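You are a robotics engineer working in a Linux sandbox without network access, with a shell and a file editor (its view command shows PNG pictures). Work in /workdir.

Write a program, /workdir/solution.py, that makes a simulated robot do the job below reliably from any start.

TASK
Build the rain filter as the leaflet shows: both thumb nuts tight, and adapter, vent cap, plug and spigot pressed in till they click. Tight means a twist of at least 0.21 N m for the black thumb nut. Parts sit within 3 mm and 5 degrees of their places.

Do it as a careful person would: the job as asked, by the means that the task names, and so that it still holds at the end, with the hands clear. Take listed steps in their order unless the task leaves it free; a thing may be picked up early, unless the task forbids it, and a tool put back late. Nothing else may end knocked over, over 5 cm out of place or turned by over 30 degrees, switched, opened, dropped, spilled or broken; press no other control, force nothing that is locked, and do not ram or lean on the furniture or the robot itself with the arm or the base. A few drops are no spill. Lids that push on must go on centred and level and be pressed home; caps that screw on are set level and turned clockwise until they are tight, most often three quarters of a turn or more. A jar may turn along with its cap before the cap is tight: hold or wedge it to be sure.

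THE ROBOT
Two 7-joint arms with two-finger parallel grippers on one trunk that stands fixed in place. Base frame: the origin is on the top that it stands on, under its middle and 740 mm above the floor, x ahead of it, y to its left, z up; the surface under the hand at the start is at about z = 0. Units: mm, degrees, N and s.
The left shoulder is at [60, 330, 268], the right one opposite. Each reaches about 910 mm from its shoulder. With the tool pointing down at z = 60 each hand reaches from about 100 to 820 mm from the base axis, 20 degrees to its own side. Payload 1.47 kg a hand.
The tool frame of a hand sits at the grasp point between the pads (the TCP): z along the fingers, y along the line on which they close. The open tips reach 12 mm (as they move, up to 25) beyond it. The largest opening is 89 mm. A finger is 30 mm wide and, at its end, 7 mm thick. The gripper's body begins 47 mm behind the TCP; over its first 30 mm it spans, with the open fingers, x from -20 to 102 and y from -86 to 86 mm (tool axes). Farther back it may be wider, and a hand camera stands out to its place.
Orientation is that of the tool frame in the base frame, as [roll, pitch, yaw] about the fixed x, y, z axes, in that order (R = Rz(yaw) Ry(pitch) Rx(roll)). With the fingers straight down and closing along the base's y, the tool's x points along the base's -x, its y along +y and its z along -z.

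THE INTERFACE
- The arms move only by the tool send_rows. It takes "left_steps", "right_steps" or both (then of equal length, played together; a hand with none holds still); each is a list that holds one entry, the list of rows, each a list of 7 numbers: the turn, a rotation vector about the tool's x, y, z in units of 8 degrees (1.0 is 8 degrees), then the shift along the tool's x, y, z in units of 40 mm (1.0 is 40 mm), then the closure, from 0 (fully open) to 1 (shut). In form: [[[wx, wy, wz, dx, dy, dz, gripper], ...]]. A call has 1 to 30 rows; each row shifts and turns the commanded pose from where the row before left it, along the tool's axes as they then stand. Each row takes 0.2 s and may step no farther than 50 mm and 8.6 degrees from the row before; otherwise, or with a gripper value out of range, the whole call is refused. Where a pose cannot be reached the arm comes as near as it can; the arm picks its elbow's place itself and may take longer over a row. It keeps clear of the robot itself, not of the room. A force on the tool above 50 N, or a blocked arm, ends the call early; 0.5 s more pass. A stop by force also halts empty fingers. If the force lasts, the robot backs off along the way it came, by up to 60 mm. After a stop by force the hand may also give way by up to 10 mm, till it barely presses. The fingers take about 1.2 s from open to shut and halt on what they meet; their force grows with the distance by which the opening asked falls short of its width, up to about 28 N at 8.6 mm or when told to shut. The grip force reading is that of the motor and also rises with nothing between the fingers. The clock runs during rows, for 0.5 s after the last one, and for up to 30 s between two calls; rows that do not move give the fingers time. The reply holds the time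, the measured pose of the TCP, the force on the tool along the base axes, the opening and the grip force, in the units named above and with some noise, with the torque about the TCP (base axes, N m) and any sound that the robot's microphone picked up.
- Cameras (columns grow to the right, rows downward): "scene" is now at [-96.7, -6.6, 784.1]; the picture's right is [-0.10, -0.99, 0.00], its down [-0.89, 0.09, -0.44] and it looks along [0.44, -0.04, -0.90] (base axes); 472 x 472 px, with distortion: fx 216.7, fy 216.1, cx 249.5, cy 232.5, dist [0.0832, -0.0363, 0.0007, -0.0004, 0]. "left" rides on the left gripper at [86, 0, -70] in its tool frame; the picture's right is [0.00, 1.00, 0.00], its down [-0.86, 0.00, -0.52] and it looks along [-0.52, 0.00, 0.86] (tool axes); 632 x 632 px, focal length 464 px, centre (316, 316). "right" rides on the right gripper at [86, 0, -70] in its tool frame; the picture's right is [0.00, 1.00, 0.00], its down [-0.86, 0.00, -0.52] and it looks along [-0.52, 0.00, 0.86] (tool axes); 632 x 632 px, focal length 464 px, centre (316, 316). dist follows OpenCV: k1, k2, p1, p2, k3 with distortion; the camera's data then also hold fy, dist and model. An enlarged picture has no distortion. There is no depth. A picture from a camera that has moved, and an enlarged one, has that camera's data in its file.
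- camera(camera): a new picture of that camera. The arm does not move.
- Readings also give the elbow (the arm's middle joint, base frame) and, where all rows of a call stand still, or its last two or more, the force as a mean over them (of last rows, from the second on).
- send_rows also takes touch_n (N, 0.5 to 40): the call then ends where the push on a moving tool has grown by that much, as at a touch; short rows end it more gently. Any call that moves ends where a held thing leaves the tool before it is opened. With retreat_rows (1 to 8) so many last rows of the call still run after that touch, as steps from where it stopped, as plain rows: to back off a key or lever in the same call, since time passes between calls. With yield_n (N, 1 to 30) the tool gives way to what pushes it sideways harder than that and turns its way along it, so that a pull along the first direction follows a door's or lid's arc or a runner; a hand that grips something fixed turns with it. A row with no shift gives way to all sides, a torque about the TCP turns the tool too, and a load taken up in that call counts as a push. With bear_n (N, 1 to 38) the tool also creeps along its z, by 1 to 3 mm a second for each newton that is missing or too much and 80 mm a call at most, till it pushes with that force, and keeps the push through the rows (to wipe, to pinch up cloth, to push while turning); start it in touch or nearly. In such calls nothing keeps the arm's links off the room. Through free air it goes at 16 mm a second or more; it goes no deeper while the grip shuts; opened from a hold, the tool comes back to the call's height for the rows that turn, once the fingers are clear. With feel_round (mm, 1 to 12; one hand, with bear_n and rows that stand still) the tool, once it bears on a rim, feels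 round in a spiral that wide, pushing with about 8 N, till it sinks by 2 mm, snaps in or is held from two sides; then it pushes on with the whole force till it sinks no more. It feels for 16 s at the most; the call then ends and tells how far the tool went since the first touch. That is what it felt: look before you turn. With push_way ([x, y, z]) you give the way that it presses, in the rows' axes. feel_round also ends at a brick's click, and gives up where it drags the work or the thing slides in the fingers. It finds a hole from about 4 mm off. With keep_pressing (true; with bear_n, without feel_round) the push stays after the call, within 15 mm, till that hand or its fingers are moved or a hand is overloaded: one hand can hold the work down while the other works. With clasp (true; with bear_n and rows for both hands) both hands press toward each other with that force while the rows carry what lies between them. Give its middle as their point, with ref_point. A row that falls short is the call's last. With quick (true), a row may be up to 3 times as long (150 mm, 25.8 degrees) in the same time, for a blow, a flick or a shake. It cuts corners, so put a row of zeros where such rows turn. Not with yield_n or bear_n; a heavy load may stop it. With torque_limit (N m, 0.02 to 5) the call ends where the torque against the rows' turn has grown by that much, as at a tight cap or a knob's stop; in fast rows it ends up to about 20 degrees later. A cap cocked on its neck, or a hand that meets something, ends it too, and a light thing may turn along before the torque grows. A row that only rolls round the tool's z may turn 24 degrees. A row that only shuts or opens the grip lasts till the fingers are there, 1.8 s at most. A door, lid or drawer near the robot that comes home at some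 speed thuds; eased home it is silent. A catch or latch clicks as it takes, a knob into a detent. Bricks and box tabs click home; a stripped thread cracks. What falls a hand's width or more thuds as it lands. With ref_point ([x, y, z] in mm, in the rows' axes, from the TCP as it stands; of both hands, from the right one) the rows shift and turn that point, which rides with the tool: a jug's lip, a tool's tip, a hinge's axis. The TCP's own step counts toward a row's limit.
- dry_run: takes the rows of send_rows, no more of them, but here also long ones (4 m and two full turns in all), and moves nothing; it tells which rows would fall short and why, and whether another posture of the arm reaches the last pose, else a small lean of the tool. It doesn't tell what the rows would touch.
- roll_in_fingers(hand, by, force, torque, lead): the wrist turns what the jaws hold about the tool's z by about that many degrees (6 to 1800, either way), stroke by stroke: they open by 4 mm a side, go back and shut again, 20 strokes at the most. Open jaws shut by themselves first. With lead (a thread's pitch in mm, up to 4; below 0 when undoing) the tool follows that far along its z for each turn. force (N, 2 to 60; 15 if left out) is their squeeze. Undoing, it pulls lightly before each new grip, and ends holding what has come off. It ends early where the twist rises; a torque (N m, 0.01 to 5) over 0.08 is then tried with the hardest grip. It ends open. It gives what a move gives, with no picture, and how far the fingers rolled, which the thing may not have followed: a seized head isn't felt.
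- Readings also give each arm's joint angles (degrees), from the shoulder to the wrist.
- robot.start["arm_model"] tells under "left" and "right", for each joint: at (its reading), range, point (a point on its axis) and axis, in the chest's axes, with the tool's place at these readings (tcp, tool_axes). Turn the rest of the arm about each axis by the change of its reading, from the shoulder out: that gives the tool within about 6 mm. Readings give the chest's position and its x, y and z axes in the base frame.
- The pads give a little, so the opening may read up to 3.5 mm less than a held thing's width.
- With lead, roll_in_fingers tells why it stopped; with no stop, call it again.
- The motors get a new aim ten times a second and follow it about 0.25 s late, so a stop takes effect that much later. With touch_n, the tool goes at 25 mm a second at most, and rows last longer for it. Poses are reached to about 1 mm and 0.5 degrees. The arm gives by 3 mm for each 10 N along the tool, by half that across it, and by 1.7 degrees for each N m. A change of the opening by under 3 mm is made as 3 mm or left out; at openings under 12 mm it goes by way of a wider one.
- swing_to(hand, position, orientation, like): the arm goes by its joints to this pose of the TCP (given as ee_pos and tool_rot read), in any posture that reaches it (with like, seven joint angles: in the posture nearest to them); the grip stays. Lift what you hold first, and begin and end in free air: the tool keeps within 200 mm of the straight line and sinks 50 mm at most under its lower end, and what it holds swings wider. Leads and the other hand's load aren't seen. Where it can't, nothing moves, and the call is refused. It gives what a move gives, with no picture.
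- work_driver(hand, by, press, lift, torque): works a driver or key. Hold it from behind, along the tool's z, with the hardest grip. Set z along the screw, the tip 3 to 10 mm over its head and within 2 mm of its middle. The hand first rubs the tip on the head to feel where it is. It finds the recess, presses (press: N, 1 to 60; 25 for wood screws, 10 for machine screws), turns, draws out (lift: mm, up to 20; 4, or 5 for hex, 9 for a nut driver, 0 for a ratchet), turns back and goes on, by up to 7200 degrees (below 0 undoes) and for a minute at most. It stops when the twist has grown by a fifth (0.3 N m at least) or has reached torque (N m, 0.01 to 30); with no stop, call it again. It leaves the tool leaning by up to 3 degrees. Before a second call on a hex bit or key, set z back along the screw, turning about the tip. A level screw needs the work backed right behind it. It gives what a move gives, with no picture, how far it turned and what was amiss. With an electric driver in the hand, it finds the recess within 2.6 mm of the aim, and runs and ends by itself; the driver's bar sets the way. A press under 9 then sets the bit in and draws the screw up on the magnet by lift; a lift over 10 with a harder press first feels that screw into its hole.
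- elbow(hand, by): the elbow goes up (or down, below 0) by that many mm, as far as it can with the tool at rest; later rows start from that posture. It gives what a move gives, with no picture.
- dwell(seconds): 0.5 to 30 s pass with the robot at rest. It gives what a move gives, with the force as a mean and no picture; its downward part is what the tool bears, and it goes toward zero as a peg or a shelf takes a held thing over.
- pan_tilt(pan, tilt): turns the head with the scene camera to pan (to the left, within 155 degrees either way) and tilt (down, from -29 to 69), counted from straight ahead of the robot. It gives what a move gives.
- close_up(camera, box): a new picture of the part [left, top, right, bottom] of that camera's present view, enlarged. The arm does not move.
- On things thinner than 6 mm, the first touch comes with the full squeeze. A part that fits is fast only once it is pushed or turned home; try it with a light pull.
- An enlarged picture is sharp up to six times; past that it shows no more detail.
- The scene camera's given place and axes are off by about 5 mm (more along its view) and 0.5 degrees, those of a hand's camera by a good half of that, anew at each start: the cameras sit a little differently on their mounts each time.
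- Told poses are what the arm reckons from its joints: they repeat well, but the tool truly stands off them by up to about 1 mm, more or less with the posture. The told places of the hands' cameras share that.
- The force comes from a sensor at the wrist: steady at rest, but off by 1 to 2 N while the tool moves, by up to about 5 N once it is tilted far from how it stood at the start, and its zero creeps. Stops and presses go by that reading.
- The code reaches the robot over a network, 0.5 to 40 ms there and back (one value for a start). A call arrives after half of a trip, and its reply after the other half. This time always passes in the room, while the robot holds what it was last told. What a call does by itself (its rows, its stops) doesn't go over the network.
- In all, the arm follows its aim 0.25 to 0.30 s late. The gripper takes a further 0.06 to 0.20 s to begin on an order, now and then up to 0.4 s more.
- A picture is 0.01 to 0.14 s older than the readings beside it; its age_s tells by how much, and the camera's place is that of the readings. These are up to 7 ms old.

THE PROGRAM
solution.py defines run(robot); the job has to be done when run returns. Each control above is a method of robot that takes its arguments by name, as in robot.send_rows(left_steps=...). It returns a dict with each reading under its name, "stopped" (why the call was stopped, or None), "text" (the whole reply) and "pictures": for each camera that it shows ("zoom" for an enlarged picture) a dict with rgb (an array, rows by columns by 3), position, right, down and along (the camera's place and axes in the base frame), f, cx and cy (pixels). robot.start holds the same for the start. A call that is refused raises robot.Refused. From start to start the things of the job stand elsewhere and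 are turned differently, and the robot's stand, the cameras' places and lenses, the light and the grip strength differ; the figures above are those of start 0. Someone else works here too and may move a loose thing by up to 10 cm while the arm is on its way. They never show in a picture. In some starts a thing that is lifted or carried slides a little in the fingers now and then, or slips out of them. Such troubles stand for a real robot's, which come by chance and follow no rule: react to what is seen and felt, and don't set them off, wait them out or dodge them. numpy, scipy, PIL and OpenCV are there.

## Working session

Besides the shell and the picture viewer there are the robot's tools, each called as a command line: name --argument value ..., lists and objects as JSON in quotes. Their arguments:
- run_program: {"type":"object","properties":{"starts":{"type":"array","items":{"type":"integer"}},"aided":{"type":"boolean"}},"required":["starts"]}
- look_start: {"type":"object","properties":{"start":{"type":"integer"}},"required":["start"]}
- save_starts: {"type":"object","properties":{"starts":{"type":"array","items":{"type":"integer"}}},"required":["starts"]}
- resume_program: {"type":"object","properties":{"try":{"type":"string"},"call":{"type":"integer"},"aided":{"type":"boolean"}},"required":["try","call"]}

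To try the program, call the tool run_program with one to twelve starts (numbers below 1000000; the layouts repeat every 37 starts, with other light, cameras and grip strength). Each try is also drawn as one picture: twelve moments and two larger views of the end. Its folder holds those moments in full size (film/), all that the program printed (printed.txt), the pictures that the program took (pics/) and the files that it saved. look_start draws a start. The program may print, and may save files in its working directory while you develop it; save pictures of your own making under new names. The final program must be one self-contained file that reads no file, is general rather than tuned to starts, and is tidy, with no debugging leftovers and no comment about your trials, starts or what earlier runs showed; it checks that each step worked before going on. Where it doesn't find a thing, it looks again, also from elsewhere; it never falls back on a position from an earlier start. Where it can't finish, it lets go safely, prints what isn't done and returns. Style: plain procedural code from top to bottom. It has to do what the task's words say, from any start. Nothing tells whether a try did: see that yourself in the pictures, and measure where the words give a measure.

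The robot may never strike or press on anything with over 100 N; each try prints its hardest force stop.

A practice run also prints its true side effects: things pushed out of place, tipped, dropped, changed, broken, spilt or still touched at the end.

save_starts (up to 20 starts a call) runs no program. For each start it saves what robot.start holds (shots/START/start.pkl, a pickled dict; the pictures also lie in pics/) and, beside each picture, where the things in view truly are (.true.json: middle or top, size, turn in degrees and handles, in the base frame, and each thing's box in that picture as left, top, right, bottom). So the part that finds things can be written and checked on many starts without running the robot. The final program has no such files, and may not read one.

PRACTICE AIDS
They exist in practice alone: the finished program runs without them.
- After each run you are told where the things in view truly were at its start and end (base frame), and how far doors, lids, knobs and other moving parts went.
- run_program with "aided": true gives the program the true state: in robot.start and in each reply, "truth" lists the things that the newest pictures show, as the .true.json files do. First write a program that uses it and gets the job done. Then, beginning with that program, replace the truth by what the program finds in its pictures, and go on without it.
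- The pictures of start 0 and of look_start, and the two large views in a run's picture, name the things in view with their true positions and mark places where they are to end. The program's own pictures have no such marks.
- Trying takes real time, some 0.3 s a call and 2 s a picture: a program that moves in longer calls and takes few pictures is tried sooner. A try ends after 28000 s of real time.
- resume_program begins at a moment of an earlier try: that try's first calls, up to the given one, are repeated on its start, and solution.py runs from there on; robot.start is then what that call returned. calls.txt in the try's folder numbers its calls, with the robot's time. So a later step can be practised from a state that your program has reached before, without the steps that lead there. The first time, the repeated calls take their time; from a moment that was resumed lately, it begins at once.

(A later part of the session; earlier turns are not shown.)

View /workdir/v/scenes1.png

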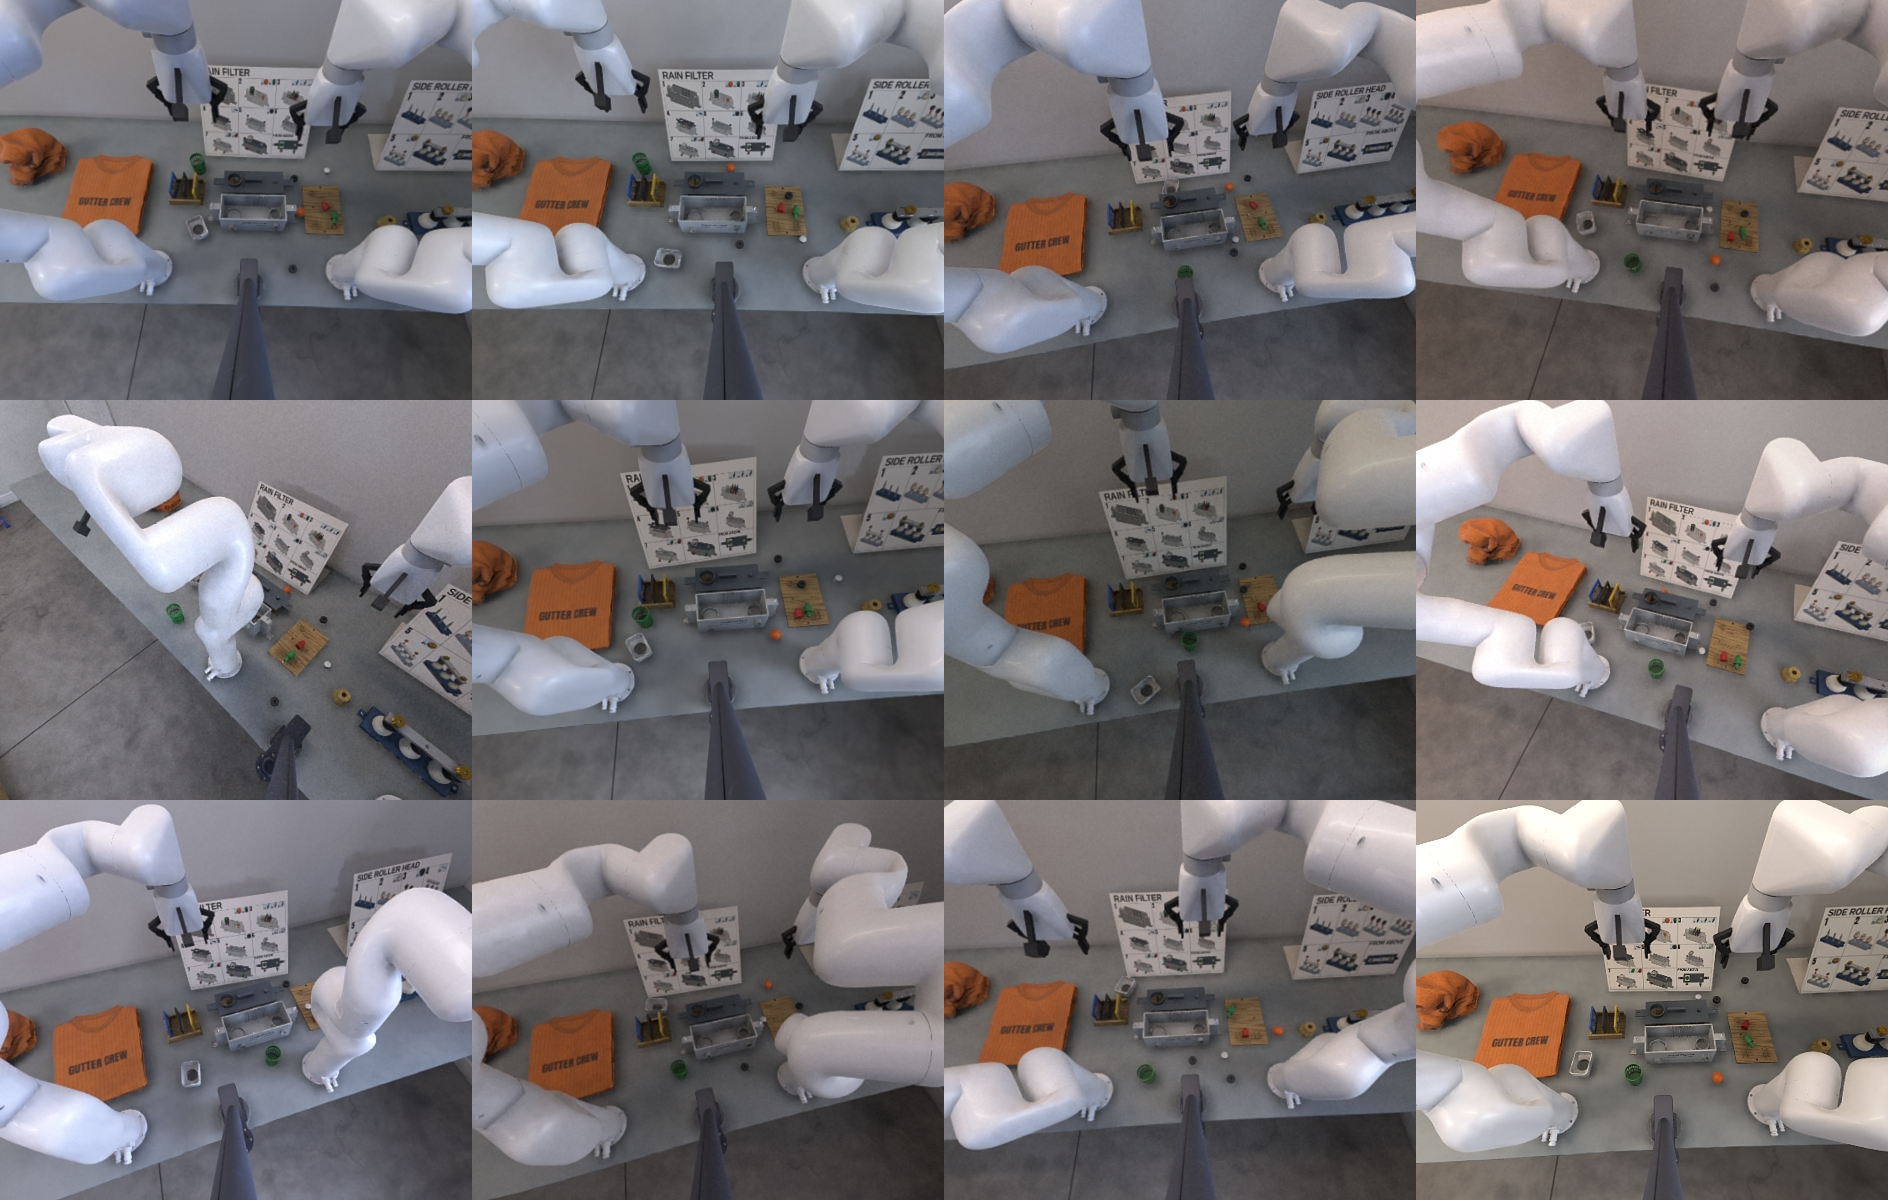

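View /workdir/v/scenes2.png

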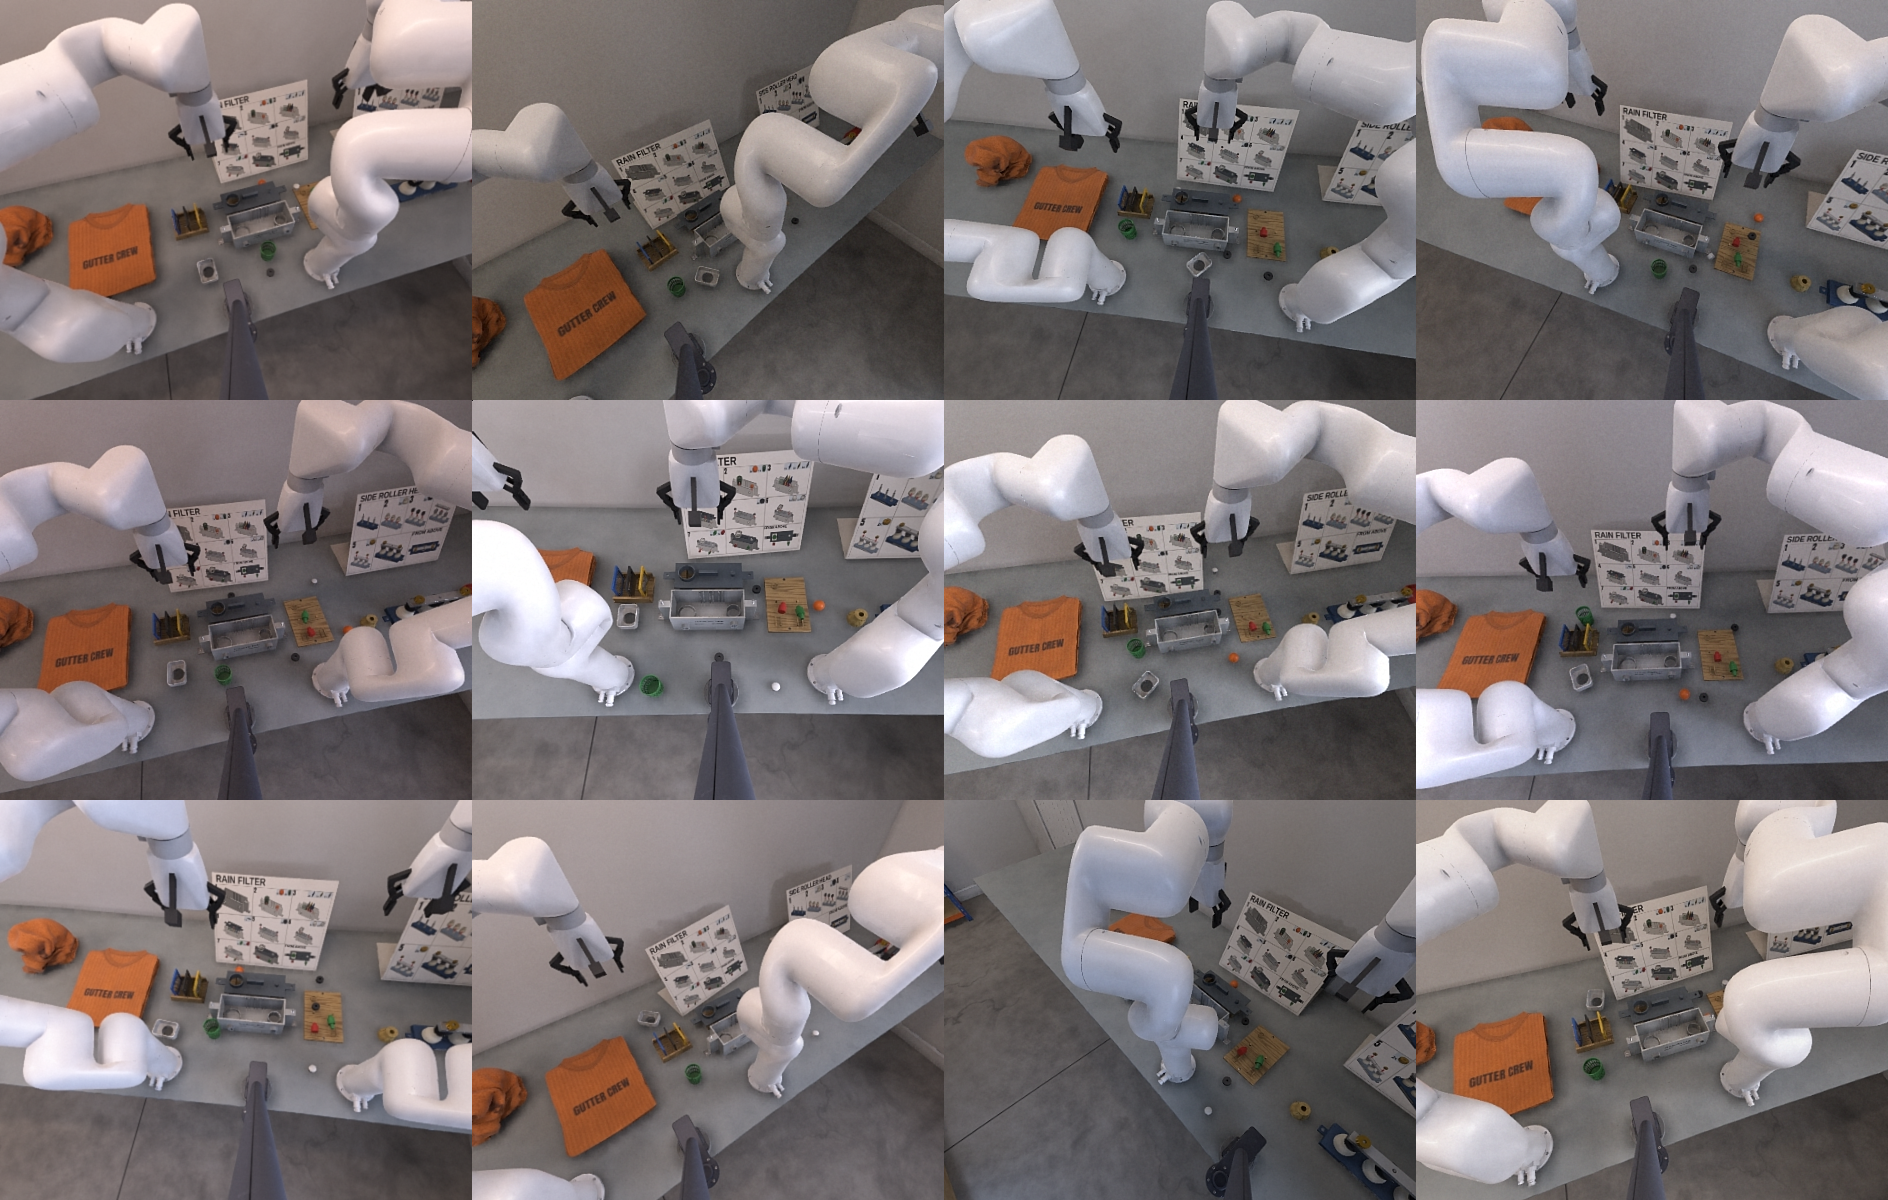

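```bash
cd /workdir; mkdir -p dev; cat > dev/base0.py <<'EOF'
import numpy as np, cv2, pickle, time
from scipy.spatial.transform import Rotation as Rot
S={}
def note(r):
    S['r']=r
    return r
def pose(hand):
    r=S['r']
    return np.array(r[hand+'_ee_pos'],float), Rot.from_euler('xyz',r[hand+'_tool_rot'],degrees=True).as_matrix()
def rows_to(p0,R0,p1,R1,g,step=40,turn=8):
    rv=Rot.from_matrix(R0.T@R1).as_rotvec()
    n=int(max(1,np.ceil(np.linalg.norm(p1-p0)/step),np.ceil(np.degrees(np.linalg.norm(rv))/turn)))
    rows=[];R=R0
    for i in range(n):
        d=R.T@((p1-p0)/n)
        rows.append(list(np.degrees(rv)/n/8)+list(d/40)+[g])
        R=R@Rot.from_rotvec(rv/n).as_matrix()
    return [[float(v) for v in r] for r in rows]
def move(robot,hand,p,R,g=0,step=40,**kw):
    p0,R0=pose(hand)
    rows=rows_to(p0,R0,np.array(p,float),R,g,step)
    for i in range(0,len(rows),30):
        r=note(robot.send_rows(**{hand+'_steps':[rows[i:i+30]]},**kw))
        if r['stopped']: print('stopped',r['stopped']);break
    q,Q=pose(hand)
    print(hand,'move',np.round(p,1),'err',np.round(q-p,1),round(np.degrees(Rot.from_matrix(Q.T@R).magnitude()),1),r[hand+'_joint angles'],'t',r['time_s'])
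    return r
def down(yaw,pitch=0):
    """tool down; yaw = heading of tool x in base; pitch turns about tool y"""
    return Rot.from_euler('z',yaw,degrees=True).as_matrix()@np.diag([1.,-1,-1])@Rot.from_euler('y',pitch,degrees=True).as_matrix()
CAM=np.array([86.,0,-70]); ALONG=np.array([-0.516,0,0.8566])
def look_pose(target,dist,R):
    return np.array(target,float)-R@ALONG*dist-R@CAM
EOF
cat dev/base0.py > solution.py; cat >> solution.py <<'EOF'
def run(robot):
    note(robot.start)
    print(robot.start.keys()); print(robot.start.get('truth'))
    print([a for a in dir(robot) if not a.startswith('_')])
    r=move(robot,'left',[300,250,330],down(180))
    print(r['text']); print(r.keys(), r['pictures'].keys())
    R=down(180,-30)
    print(R@ALONG)
    r=move(robot,'right',look_pose([607,-22,133],420,R),R)
    r=robot.camera(camera='right')
    print(r['text'])
    for y in range(3):
        for x in range(3):
            robot.close_up(camera='right',box=[60+x*170,140+y*120,260+x*170,300+y*120])
    robot.close_up(camera='scene',box=[150,90,330,300])
EOF
```

```text
(no output)
```

run_program --starts '[0]' --aided true

```text
start 0: the program ran to its end; ended at 5 s after 13 calls; force stops 0; side effects: none; picture: runs/003_start0/film.png
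truly, at the start (base frame, mm): weir plate middle [365.0, 200.0, 44.0], turned -90.0 degrees; coarse screen middle [365.0, 158.0, 44.0], turned -90.0 degrees; fine screen middle [365.0, 242.0, 44.0], turned -90.0 degrees; leaf basket middle [116.0, -92.0, 36.0], turned 15.0 degrees; float ball middle [392.0, -268.0, 26.0], turned -138.0 degrees; filter lid middle [390.0, -60.0, 64.0], turned -90.0 degrees; black thumb nut middle [510.0, -347.0, 8.0], turned 134.0 degrees; black thumb nut middle [190.0, -85.0, 8.0], turned -107.0 degrees; downspout adapter middle [127.0, 223.0, 22.0], turned -59.0 degrees; vent cap middle [45.0, -172.0, 10.0], turned -71.0 degrees; drain plug middle [242.0, -292.0, 25.0], turned -90.0 degrees; hose spigot middle [307.0, -318.0, 21.0], turned -68.0 degrees; filter leaflet middle [607.0, -22.0, 133.0], turned -81.0 degrees; cracked roller middle [245.0, -550.0, 20.0], turned -90.0 degrees
truly, at the end (base frame, mm): weir plate middle [365.0, 200.0, 44.0], turned -90.0 degrees; coarse screen middle [365.0, 158.0, 44.0], turned -90.0 degrees; fine screen middle [365.0, 242.0, 44.0], turned -90.0 degrees; leaf basket middle [116.0, -92.0, 36.0], turned 15.0 degrees; float ball middle [392.0, -268.0, 26.0], turned -138.0 degrees; filter lid middle [390.0, -60.0, 64.0], turned -90.0 degrees; black thumb nut middle [510.0, -347.0, 8.0], turned 134.0 degrees; black thumb nut middle [190.0, -85.0, 8.0], turned -107.0 degrees; downspout adapter middle [127.0, 223.0, 22.0], turned -59.0 degrees; vent cap middle [45.0, -172.0, 10.0], turned -71.0 degrees; drain plug middle [242.0, -292.0, 25.0], turned -90.0 degrees; hose spigot middle [307.0, -318.0, 21.0], turned -68.0 degrees; filter leaflet middle [607.0, -22.0, 133.0], turned -81.0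 degrees; folded crew t-shirt middle [358.0, 488.0, 29.0], turned -89.0 degrees; folded crew t-shirt middle [365.0, 491.0, 9.0], turned -91.0 degrees
 'black thumb nut', 'centre': [190.0, -85.0, 8.0], 'size': [30.0, 30.0, 16.0], 'yaw': -107.0, 'tilt': 0, 'foot_top_z': [0.0, 16.0]}, {'name': 'downspout adapter', 'centre': [127.0, 223.0, 22.0], 'size': [58.0, 81.0, 43.0], 'yaw': -59.0, 'tilt': 0, 'foot_top_z': [0.0, 43.0]}, {'name': 'vent cap', 'centre': [45.0, -172.0, 10.0], 'size': [24.0, 24.0, 19.0], 'yaw': -71.0, 'tilt': 0, 'foot_top_z': [0.0, 19.0]}, {'name': 'drain plug', 'centre': [242.0, -292.0, 25.0], 'size': [26.0, 26.0, 35.0], 'yaw': -90.0, 'tilt': 90, 'foot_top_z': [12.0, 39.0]}, {'name': 'hose spigot', 'centre': [307.0, -318.0, 21.0], 'size': [26.0, 26.0, 54.0], 'yaw': -68.0, 'tilt': 90, 'foot_top_z': [8.0, 34.0]}, {'name': 'filter leaflet', 'centre': [607.0, -22.0, 133.0], 'size': [420.0, 193.0, 265.0], 'yaw': -81.0, 'tilt': 0, 'foot_top_z': [0.0, 265.0]}, {'name': 'cracked roller', 'centre': [245.0, -550.0, 20.0], 'size': [56.0, 56.0, 40.0], 'yaw': -90.0, 'tilt': 0, 'foot_top_z': [0.0, 40.0]}]
['Refused', 'start']
left move [300 250 330] err [ 0.8 -0.3  0.5] 0.1 [19.0, -44.4, -0.4, 136.7, -0.3, 87.7, -161.2] t 2.8
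time_s: 2.8
left_ee_pos: [300.8, 249.7, 330.5]
left_tool_rot: [-180.0, -0.1, -179.9]
left_force: [0.0, -0.5, -0.1]
left_ft_torque: [0.08, 0.0, -0.01]
left_grip_width: 88.8
left_grasp_force: 0.1
left_joint angles: [19.0, -44.4, -0.4, 136.7, -0.3, 87.7, -161.2]
left_elbow: [-97.9, 385.1, 513.9]
right_ee_pos: [338.9, -315.3, 372.3]
right_tool_rot: [-179.9, -0.1, -179.9]
right_force: [-0.1, 0.0, 0.0]
right_ft_torque: [0.0, -0.01, 0.0]
right_grip_width: 88.8
right_grasp_force: 0.0
right_joint angles: [65.0, -51.9, -33.7, 123.9, -26.5, 101.5, -143.1]
right_elbow: [0.1, -526.9, 483.1]
left joints allow a turn about the tool's z of: [110.0, -360.0]
chest position: [0.1, 0.1, 268.0]
chest axes: [[1.0, 0.0, 0.0], [0.0, 1.0, 0.0], [0.0, 0.0, 1.0]]
head pan, tilt: [-5.8, 63.8]
dict_keys(['stopped', 'text', 'time_s', 'left_ee_pos', 'left_tool_rot', 'left_force', 'left_ft_torque', 'left_grip_width', 'left_grasp_force', 'left_joint angles', 'left_elbow', 'right_ee_pos', 'right_tool_rot', 'right_force', 'right_ft_torque', 'right_grip_width', 'right_grasp_force', 'right_joint angles', 'right_elbow', "left joints allow a turn about the tool's z of", 'chest position', 'chest axes', 'head pan, tilt', 'truth', 'pictures']) dict_keys([])
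[ 8.75169108e-01 -1.07177305e-16 -4.83837361e-01]
right move [348.9 -22.  318.6] err [-0.7  0.9  0.6] 0.4 [71.3, -24.5, -10.5, 132.2, -35.1, 61.2, -104.1] t 5.0
taken
```

```bash
cd /workdir; ls runs/003_start0 runs/003_start0/pics; cat runs/003_start0/calls.txt; cat runs/003_start0/pics/*zoom.json | head -c 1500
```

```text
runs/003_start0:
calls.txt
film
film.png
pics
printed.txt
solution.py

runs/003_start0/pics:
000_left.json
000_left.png
000_right.json
000_right.png
000_scene.json
000_scene.png
003_right.json
003_right.png
004_zoom.json
004_zoom.png
005_zoom.json
005_zoom.png
006_zoom.json
006_zoom.png
008_zoom.json
008_zoom.png
009_zoom.json
009_zoom.png
010_zoom.json
010_zoom.png
011_zoom.json
011_zoom.png
012_zoom.json
012_zoom.png
013_zoom.json
013_zoom.png
014_zoom.json
014_zoom.png
1 2.8 s send_rows
2 5.0 s send_rows
3 5.0 s camera
4 5.0 s close_up
5 5.0 s close_up
6 5.0 s close_up
7 5.0 s close_up
8 5.0 s close_up
9 5.1 s close_up
10 5.1 s close_up
11 5.1 s close_up
12 5.1 s close_up
13 5.2 s close_up
{"position": [238.5, -21.2, 336.2], "right": [0.0057, 1.0, 0.0042], "down": [0.4845, -0.0064, 0.8748], "along": [0.8748, -0.003, -0.4845], "f": 1465.6, "cx": 809.0, "cy": 619.4, "age_s": 0.046}{"position": [238.4, -21.3, 336.0], "right": [0.0053, 1.0, 0.004], "down": [0.4846, -0.006, 0.8747], "along": [0.8747, -0.0028, -0.4846], "f": 1465.6, "cx": 271.8, "cy": 619.4, "age_s": 0.042}{"position": [238.4, -21.4, 335.9], "right": [0.0052, 1.0, 0.0039], "down": [0.4847, -0.0059, 0.8747], "along": [0.8747, -0.0027, -0.4847], "f": 1465.6, "cx": -265.4, "cy": 619.4, "age_s": 0.019}{"position": [238.3, -21.4, 335.8], "right": [0.005, 1.0, 0.0039], "down": [0.4847, -0.0057, 0.8746], "along": [0.8746, -0.0025, -0.4847], "f": 1465.6, "cx": 809.0, "cy": 240.2, "age_s": 0.039}{"position":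 [238.4, -21.5, 335.8], "right": [0.0052, 1.0, 0.0039], "down": [0.4848, -0.006, 0.8747], "along": [0.8747, -0.0027, -0.4848], "f": 1465.6, "cx": 271.8, "cy": 240.2, "age_s": 0.026}{"position": [238.4, -21.5, 335.8], "right": [0.005, 1.0, 0.0041], "down": [0.4847, -0.006, 0.8747], "along": [0.8747, -0.0024, -0.4847], "f": 1465.6, "cx": -265.4, "cy": 240.2, "age_s": 0.022}{"position": [238.4, -21.5, 335.8], "right": [0.0049, 1.0, 0.0042], "down": [0.4846, -0.0061, 0.8747], "along": [0.8747, -0.0023, -0.4846], "f": 1465.6, "cx": 809.0, "cy": -139.0, "age_s": 0.032}{"position": [238.5, -21.6, 335.9], "right": [0.0048, 1.0, 0.0046], "down": [0.4844, -0.0063, 0.8748], "along": [0.8748, -0.0021, -0.4844], "f": 1
```

View /workdir/runs/003_start0/film.png

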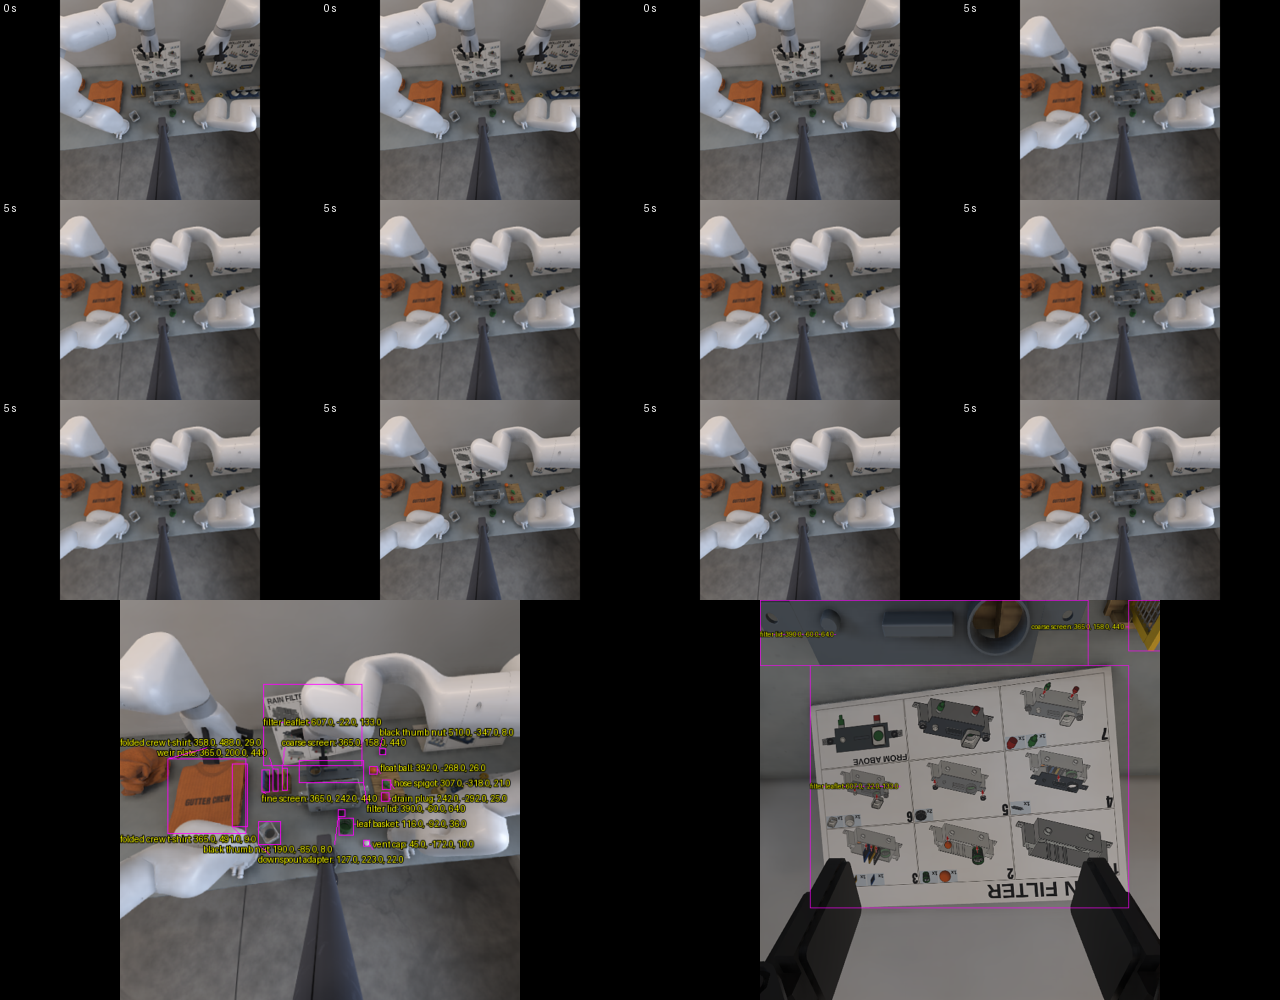

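```bash
cd /workdir; python3 -c "
from PIL import Image
import json,glob,numpy as np
W=Image.new('RGB',(1720,1280))
for f in sorted(glob.glob('runs/003_start0/pics/*zoom.json'))[:9]:
    j=json.load(open(f)); im=Image.open(f[:-4]+'png')
    W.paste(im,(int(round(809-j['cx'])),int(round(619.4-j['cy']))))
W.rotate(180).save('v/leaflet.png')
"
```

```text
(no output)
```

View /workdir/v/leaflet.png

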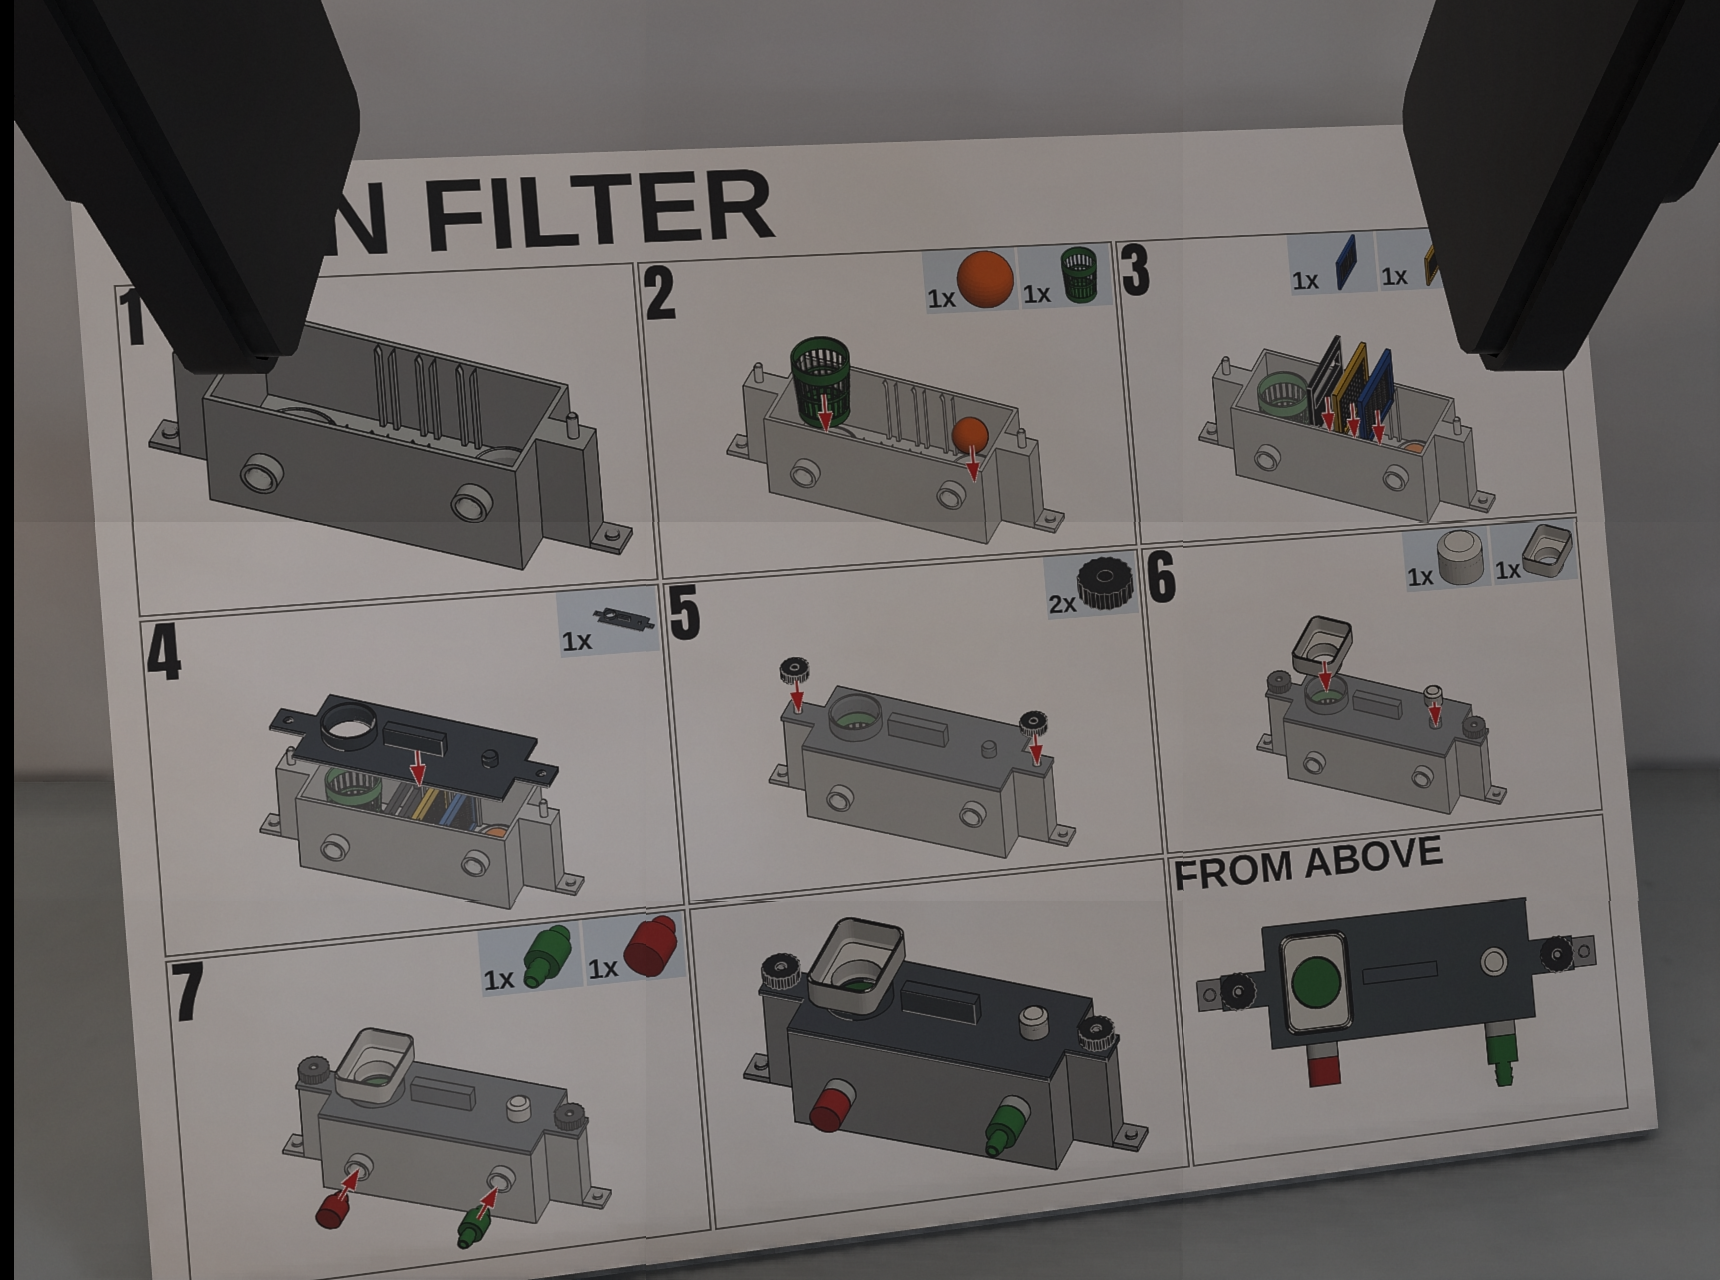

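View /workdir/runs/003_start0/pics/014_zoom.png

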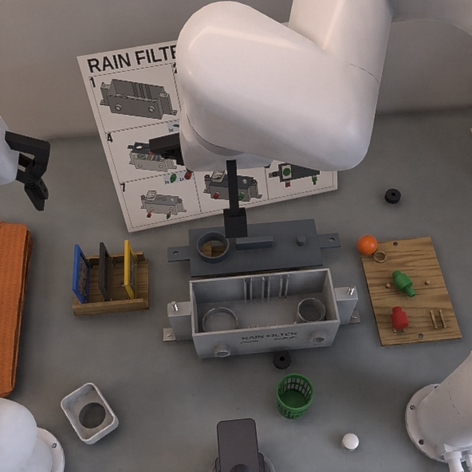

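```bash
cd /workdir; cat dev/base0.py > solution.py; cat >> solution.py <<'EOF'
def shot(robot,hand,target,dist,yaw,pitch,zoom=None):
    R=down(yaw,pitch)
    p=look_pose(target,dist,R)
    p0,R0=pose(hand)
    if p0[2]<230: move(robot,hand,[p0[0],p0[1],240],R0)
    move(robot,hand,[p[0],p[1],max(p[2],240)],R)
    if p[2]<240: move(robot,hand,p,R)
    note(robot.dwell(seconds=1))
    robot.camera(camera=hand)
    if zoom: robot.close_up(camera=hand,box=[316-zoom,316-zoom,316+zoom,316+zoom])
def run(robot):
    note(robot.start)
    r=move(robot,'left',[300,330,330],down(180))
    shot(robot,'right',[280,-60,50],330,180,31,160)
    shot(robot,'right',[280,10,50],260,180,31,130)
    shot(robot,'right',[280,-130,50],260,180,31,130)
    shot(robot,'right',[250,-60,50],300,180,-10,200)
    shot(robot,'right',[390,-60,60],330,180,0,230)
    shot(robot,'right',[390,-60,60],330,180,31,230)
    shot(robot,'right',[290,-320,20],250,180,31,200)
    shot(robot,'right',[290,-320,20],250,180,0,200)
    shot(robot,'right',[510,-347,8],170,180,0,60)
    shot(robot,'right',[116,-92,36],250,90,0,100)
    shot(robot,'right',[45,-172,10],220,90,0,60)
    r=move(robot,'right',[300,-330,330],down(180))
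    shot(robot,'left',[365,200,44],250,180,31,160)
    shot(robot,'left',[365,200,44],250,180,0,160)
    shot(robot,'left',[365,200,44],250,270,0,160)
    shot(robot,'left',[365,200,44],250,90,0,160)
    shot(robot,'left',[127,223,22],250,270,10,110)
    shot(robot,'left',[280,-60,50],300,90,0,160)
EOF
```

```text
(no output)
```

run_program --starts '[0]' --aided true

```text
start 0: the program ran to its end; ended at 98 s after 96 calls; force stops 0; side effects: none; picture: runs/004_start0/film.png
truly, at the start (base frame, mm): weir plate middle [365.0, 200.0, 44.0], turned -90.0 degrees; coarse screen middle [365.0, 158.0, 44.0], turned -90.0 degrees; fine screen middle [365.0, 242.0, 44.0], turned -90.0 degrees; leaf basket middle [116.0, -92.0, 36.0], turned 15.0 degrees; float ball middle [392.0, -268.0, 26.0], turned -138.0 degrees; filter lid middle [390.0, -60.0, 64.0], turned -90.0 degrees; black thumb nut middle [510.0, -347.0, 8.0], turned 134.0 degrees; black thumb nut middle [190.0, -85.0, 8.0], turned -107.0 degrees; downspout adapter middle [127.0, 223.0, 22.0], turned -59.0 degrees; vent cap middle [45.0, -172.0, 10.0], turned -71.0 degrees; drain plug middle [242.0, -292.0, 25.0], turned -90.0 degrees; hose spigot middle [307.0, -318.0, 21.0], turned -68.0 degrees; filter leaflet middle [607.0, -22.0, 133.0], turned -81.0 degrees; cracked roller middle [245.0, -550.0, 20.0], turned -90.0 degrees
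truly, at the end (base frame, mm): coarse screen middle [365.0, 158.0, 44.0], turned -90.0 degrees; leaf basket middle [116.0, -92.0, 36.0], turned 15.0 degrees; float ball middle [392.0, -268.0, 26.0], turned -138.0 degrees; filter lid middle [390.0, -60.0, 64.0], turned -90.0 degrees; black thumb nut middle [510.0, -347.0, 8.0], turned 134.0 degrees; black thumb nut middle [190.0, -85.0, 8.0], turned -107.0 degrees; downspout adapter middle [127.0, 223.0, 22.0], turned -59.0 degrees; vent cap middle [45.0, -172.0, 10.0], turned -71.0 degrees; drain plug middle [242.0, -292.0, 25.0], turned -90.0 degrees; hose spigot middle [307.0, -318.0, 21.0], turned -68.0 degrees; filter leaflet middle [607.0, -22.0, 133.0], turned -81.0 degrees; cracked roller middle [245.0, -550.0, 20.0], turned -90.0 degrees
6.7, 69.9, -161.4] t 42.3
right move [116. -49. 240.] err [0.4 0.8 0.6] 0.3 [63.2, -38.9, 12.8, 147.7, 8.6, 70.3, -19.5] t 45.6
right move [116.  -49.  180.2] err [ 0.1 -0.4 -0.1] 0.3 [63.3, -35.3, 14.5, 155.5, 9.8, 59.6, -19.7] t 46.5
right move [116.3 -49.3 240. ] err [-0.1  0.2 -0.1] 0.1 [62.8, -38.8, 13.1, 147.7, 8.8, 70.6, -19.7] t 49.0
right move [  45.  -144.5  240. ] err [0.2 0.2 0.1] 0.3 [71.6, -66.3, 15.6, 159.0, 14.0, 86.4, -12.8] t 50.2
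right move [  45.  -144.5  128.5] err [-1.  -0.5 -0.5] 0.6 [75.9, -63.6, 22.3, 176.1, 21.7, 67.7, -12.8] t 51.4
right move [ 300 -330  330] err [-161.3  116.3 -126.8] 56.8 [67.5, -79.5, -8.1, 169.2, -7.7, 90.6, -57.2] t 54.4
left move [402.4 200.  240. ] err [-0.2 -0.2  1.4] 0.5 [37.9, 4.6, -23.2, 109.1, 9.0, 96.4, -167.2] t 56.8
left move [402.4 200.  189.7] err [-0.7  0.9 -0.5] 0.3 [37.0, 8.0, -22.6, 114.1, 10.0, 89.3, -169.2] t 57.8
left move [401.6 200.9 240. ] err [ 0.4 -1.2 -0.7] 0.1 [36.6, 5.3, -22.0, 108.8, 9.2, 96.8, -167.3] t 61.1
left move [322. 200. 240.] err [ 0.  -0.  -0.6] 0.3 [37.9, -37.0, -9.8, 147.1, -6.0, 69.5, -147.8] t 62.6
left move [322.  200.  188.1] err [-0.3  0.9  0.7] 0.4 [37.8, -34.0, -10.6, 153.5, -7.0, 60.6, -147.5] t 63.7
left move [321.7 200.8 240. ] err [-0.2 -0.4 -0.5] 0.1 [38.2, -36.8, -9.8, 146.9, -6.4, 69.9, -147.5] t 66.2
left move [365. 157. 240.] err [ 0.5 -0.6  0.7] 0.3 [22.0, -23.7, 6.8, 137.7, 3.1, 65.9, -63.4] t 69.1
left move [365.  157.  188.1] err [-0.5  0.3 -0.2] 0.1 [22.0, -20.7, 7.1, 144.4, 3.1, 56.2, -63.0] t 70.1
left move [364.8 157.2 240. ] err [-0.3  0.7 -0.5] 0.1 [22.0, -24.1, 6.6, 138.3, 3.1, 65.6, -63.1] t 72.6
left move [365. 243. 240.] err [ 0.7 -0.3 -0.6] 0.2 [-18.3, -35.6, 28.9, 142.8, 17.4, 70.0, 89.7] t 77.9
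left move [365.  243.  188.1] err [-0.8  0.8 -0.1] 0.2 [-18.0, -32.5, 31.4, 149.3, 18.7, 60.8, 89.7] t 79.0
left move [364.3 243.8 240. ] err [ 0.5 -0.7  0.5] 0.0 [-18.1, -35.5, 28.6, 142.7, 17.1, 70.3, 89.8] t 81.5
left move [127.  205.7 240. ] err [-0.5  0.2 -0.6] 0.1 [52.5, -88.2, -0.9, 167.0, 5.1, 93.3, -36.9] t 86.6
left move [127.  205.7 171.4] err [ 0.3 -0.1  0.2] 0.2 [51.9, -97.8, -1.0, 179.9, 5.1, 90.2, -37.5] t 87.6
left move [127.4 205.5 240. ] err [-0.2  0.2  0.8] 0.1 [52.2, -87.7, -0.9, 166.7, 5.2, 93.1, -37.1] t 90.1
left move [280.    8.8 240. ] err [-0.2 -0.6 -1.1] 0.0 [-19.2, -39.5, 61.4, 129.0, 35.3, 75.6, 115.6] t 95.2
left move [280.    8.8 237. ] err [ 0.2 -0.3  1.2] 0.1 [-19.3, -39.5, 61.6, 129.1, 35.3, 75.4, 115.5] t 96.0
```

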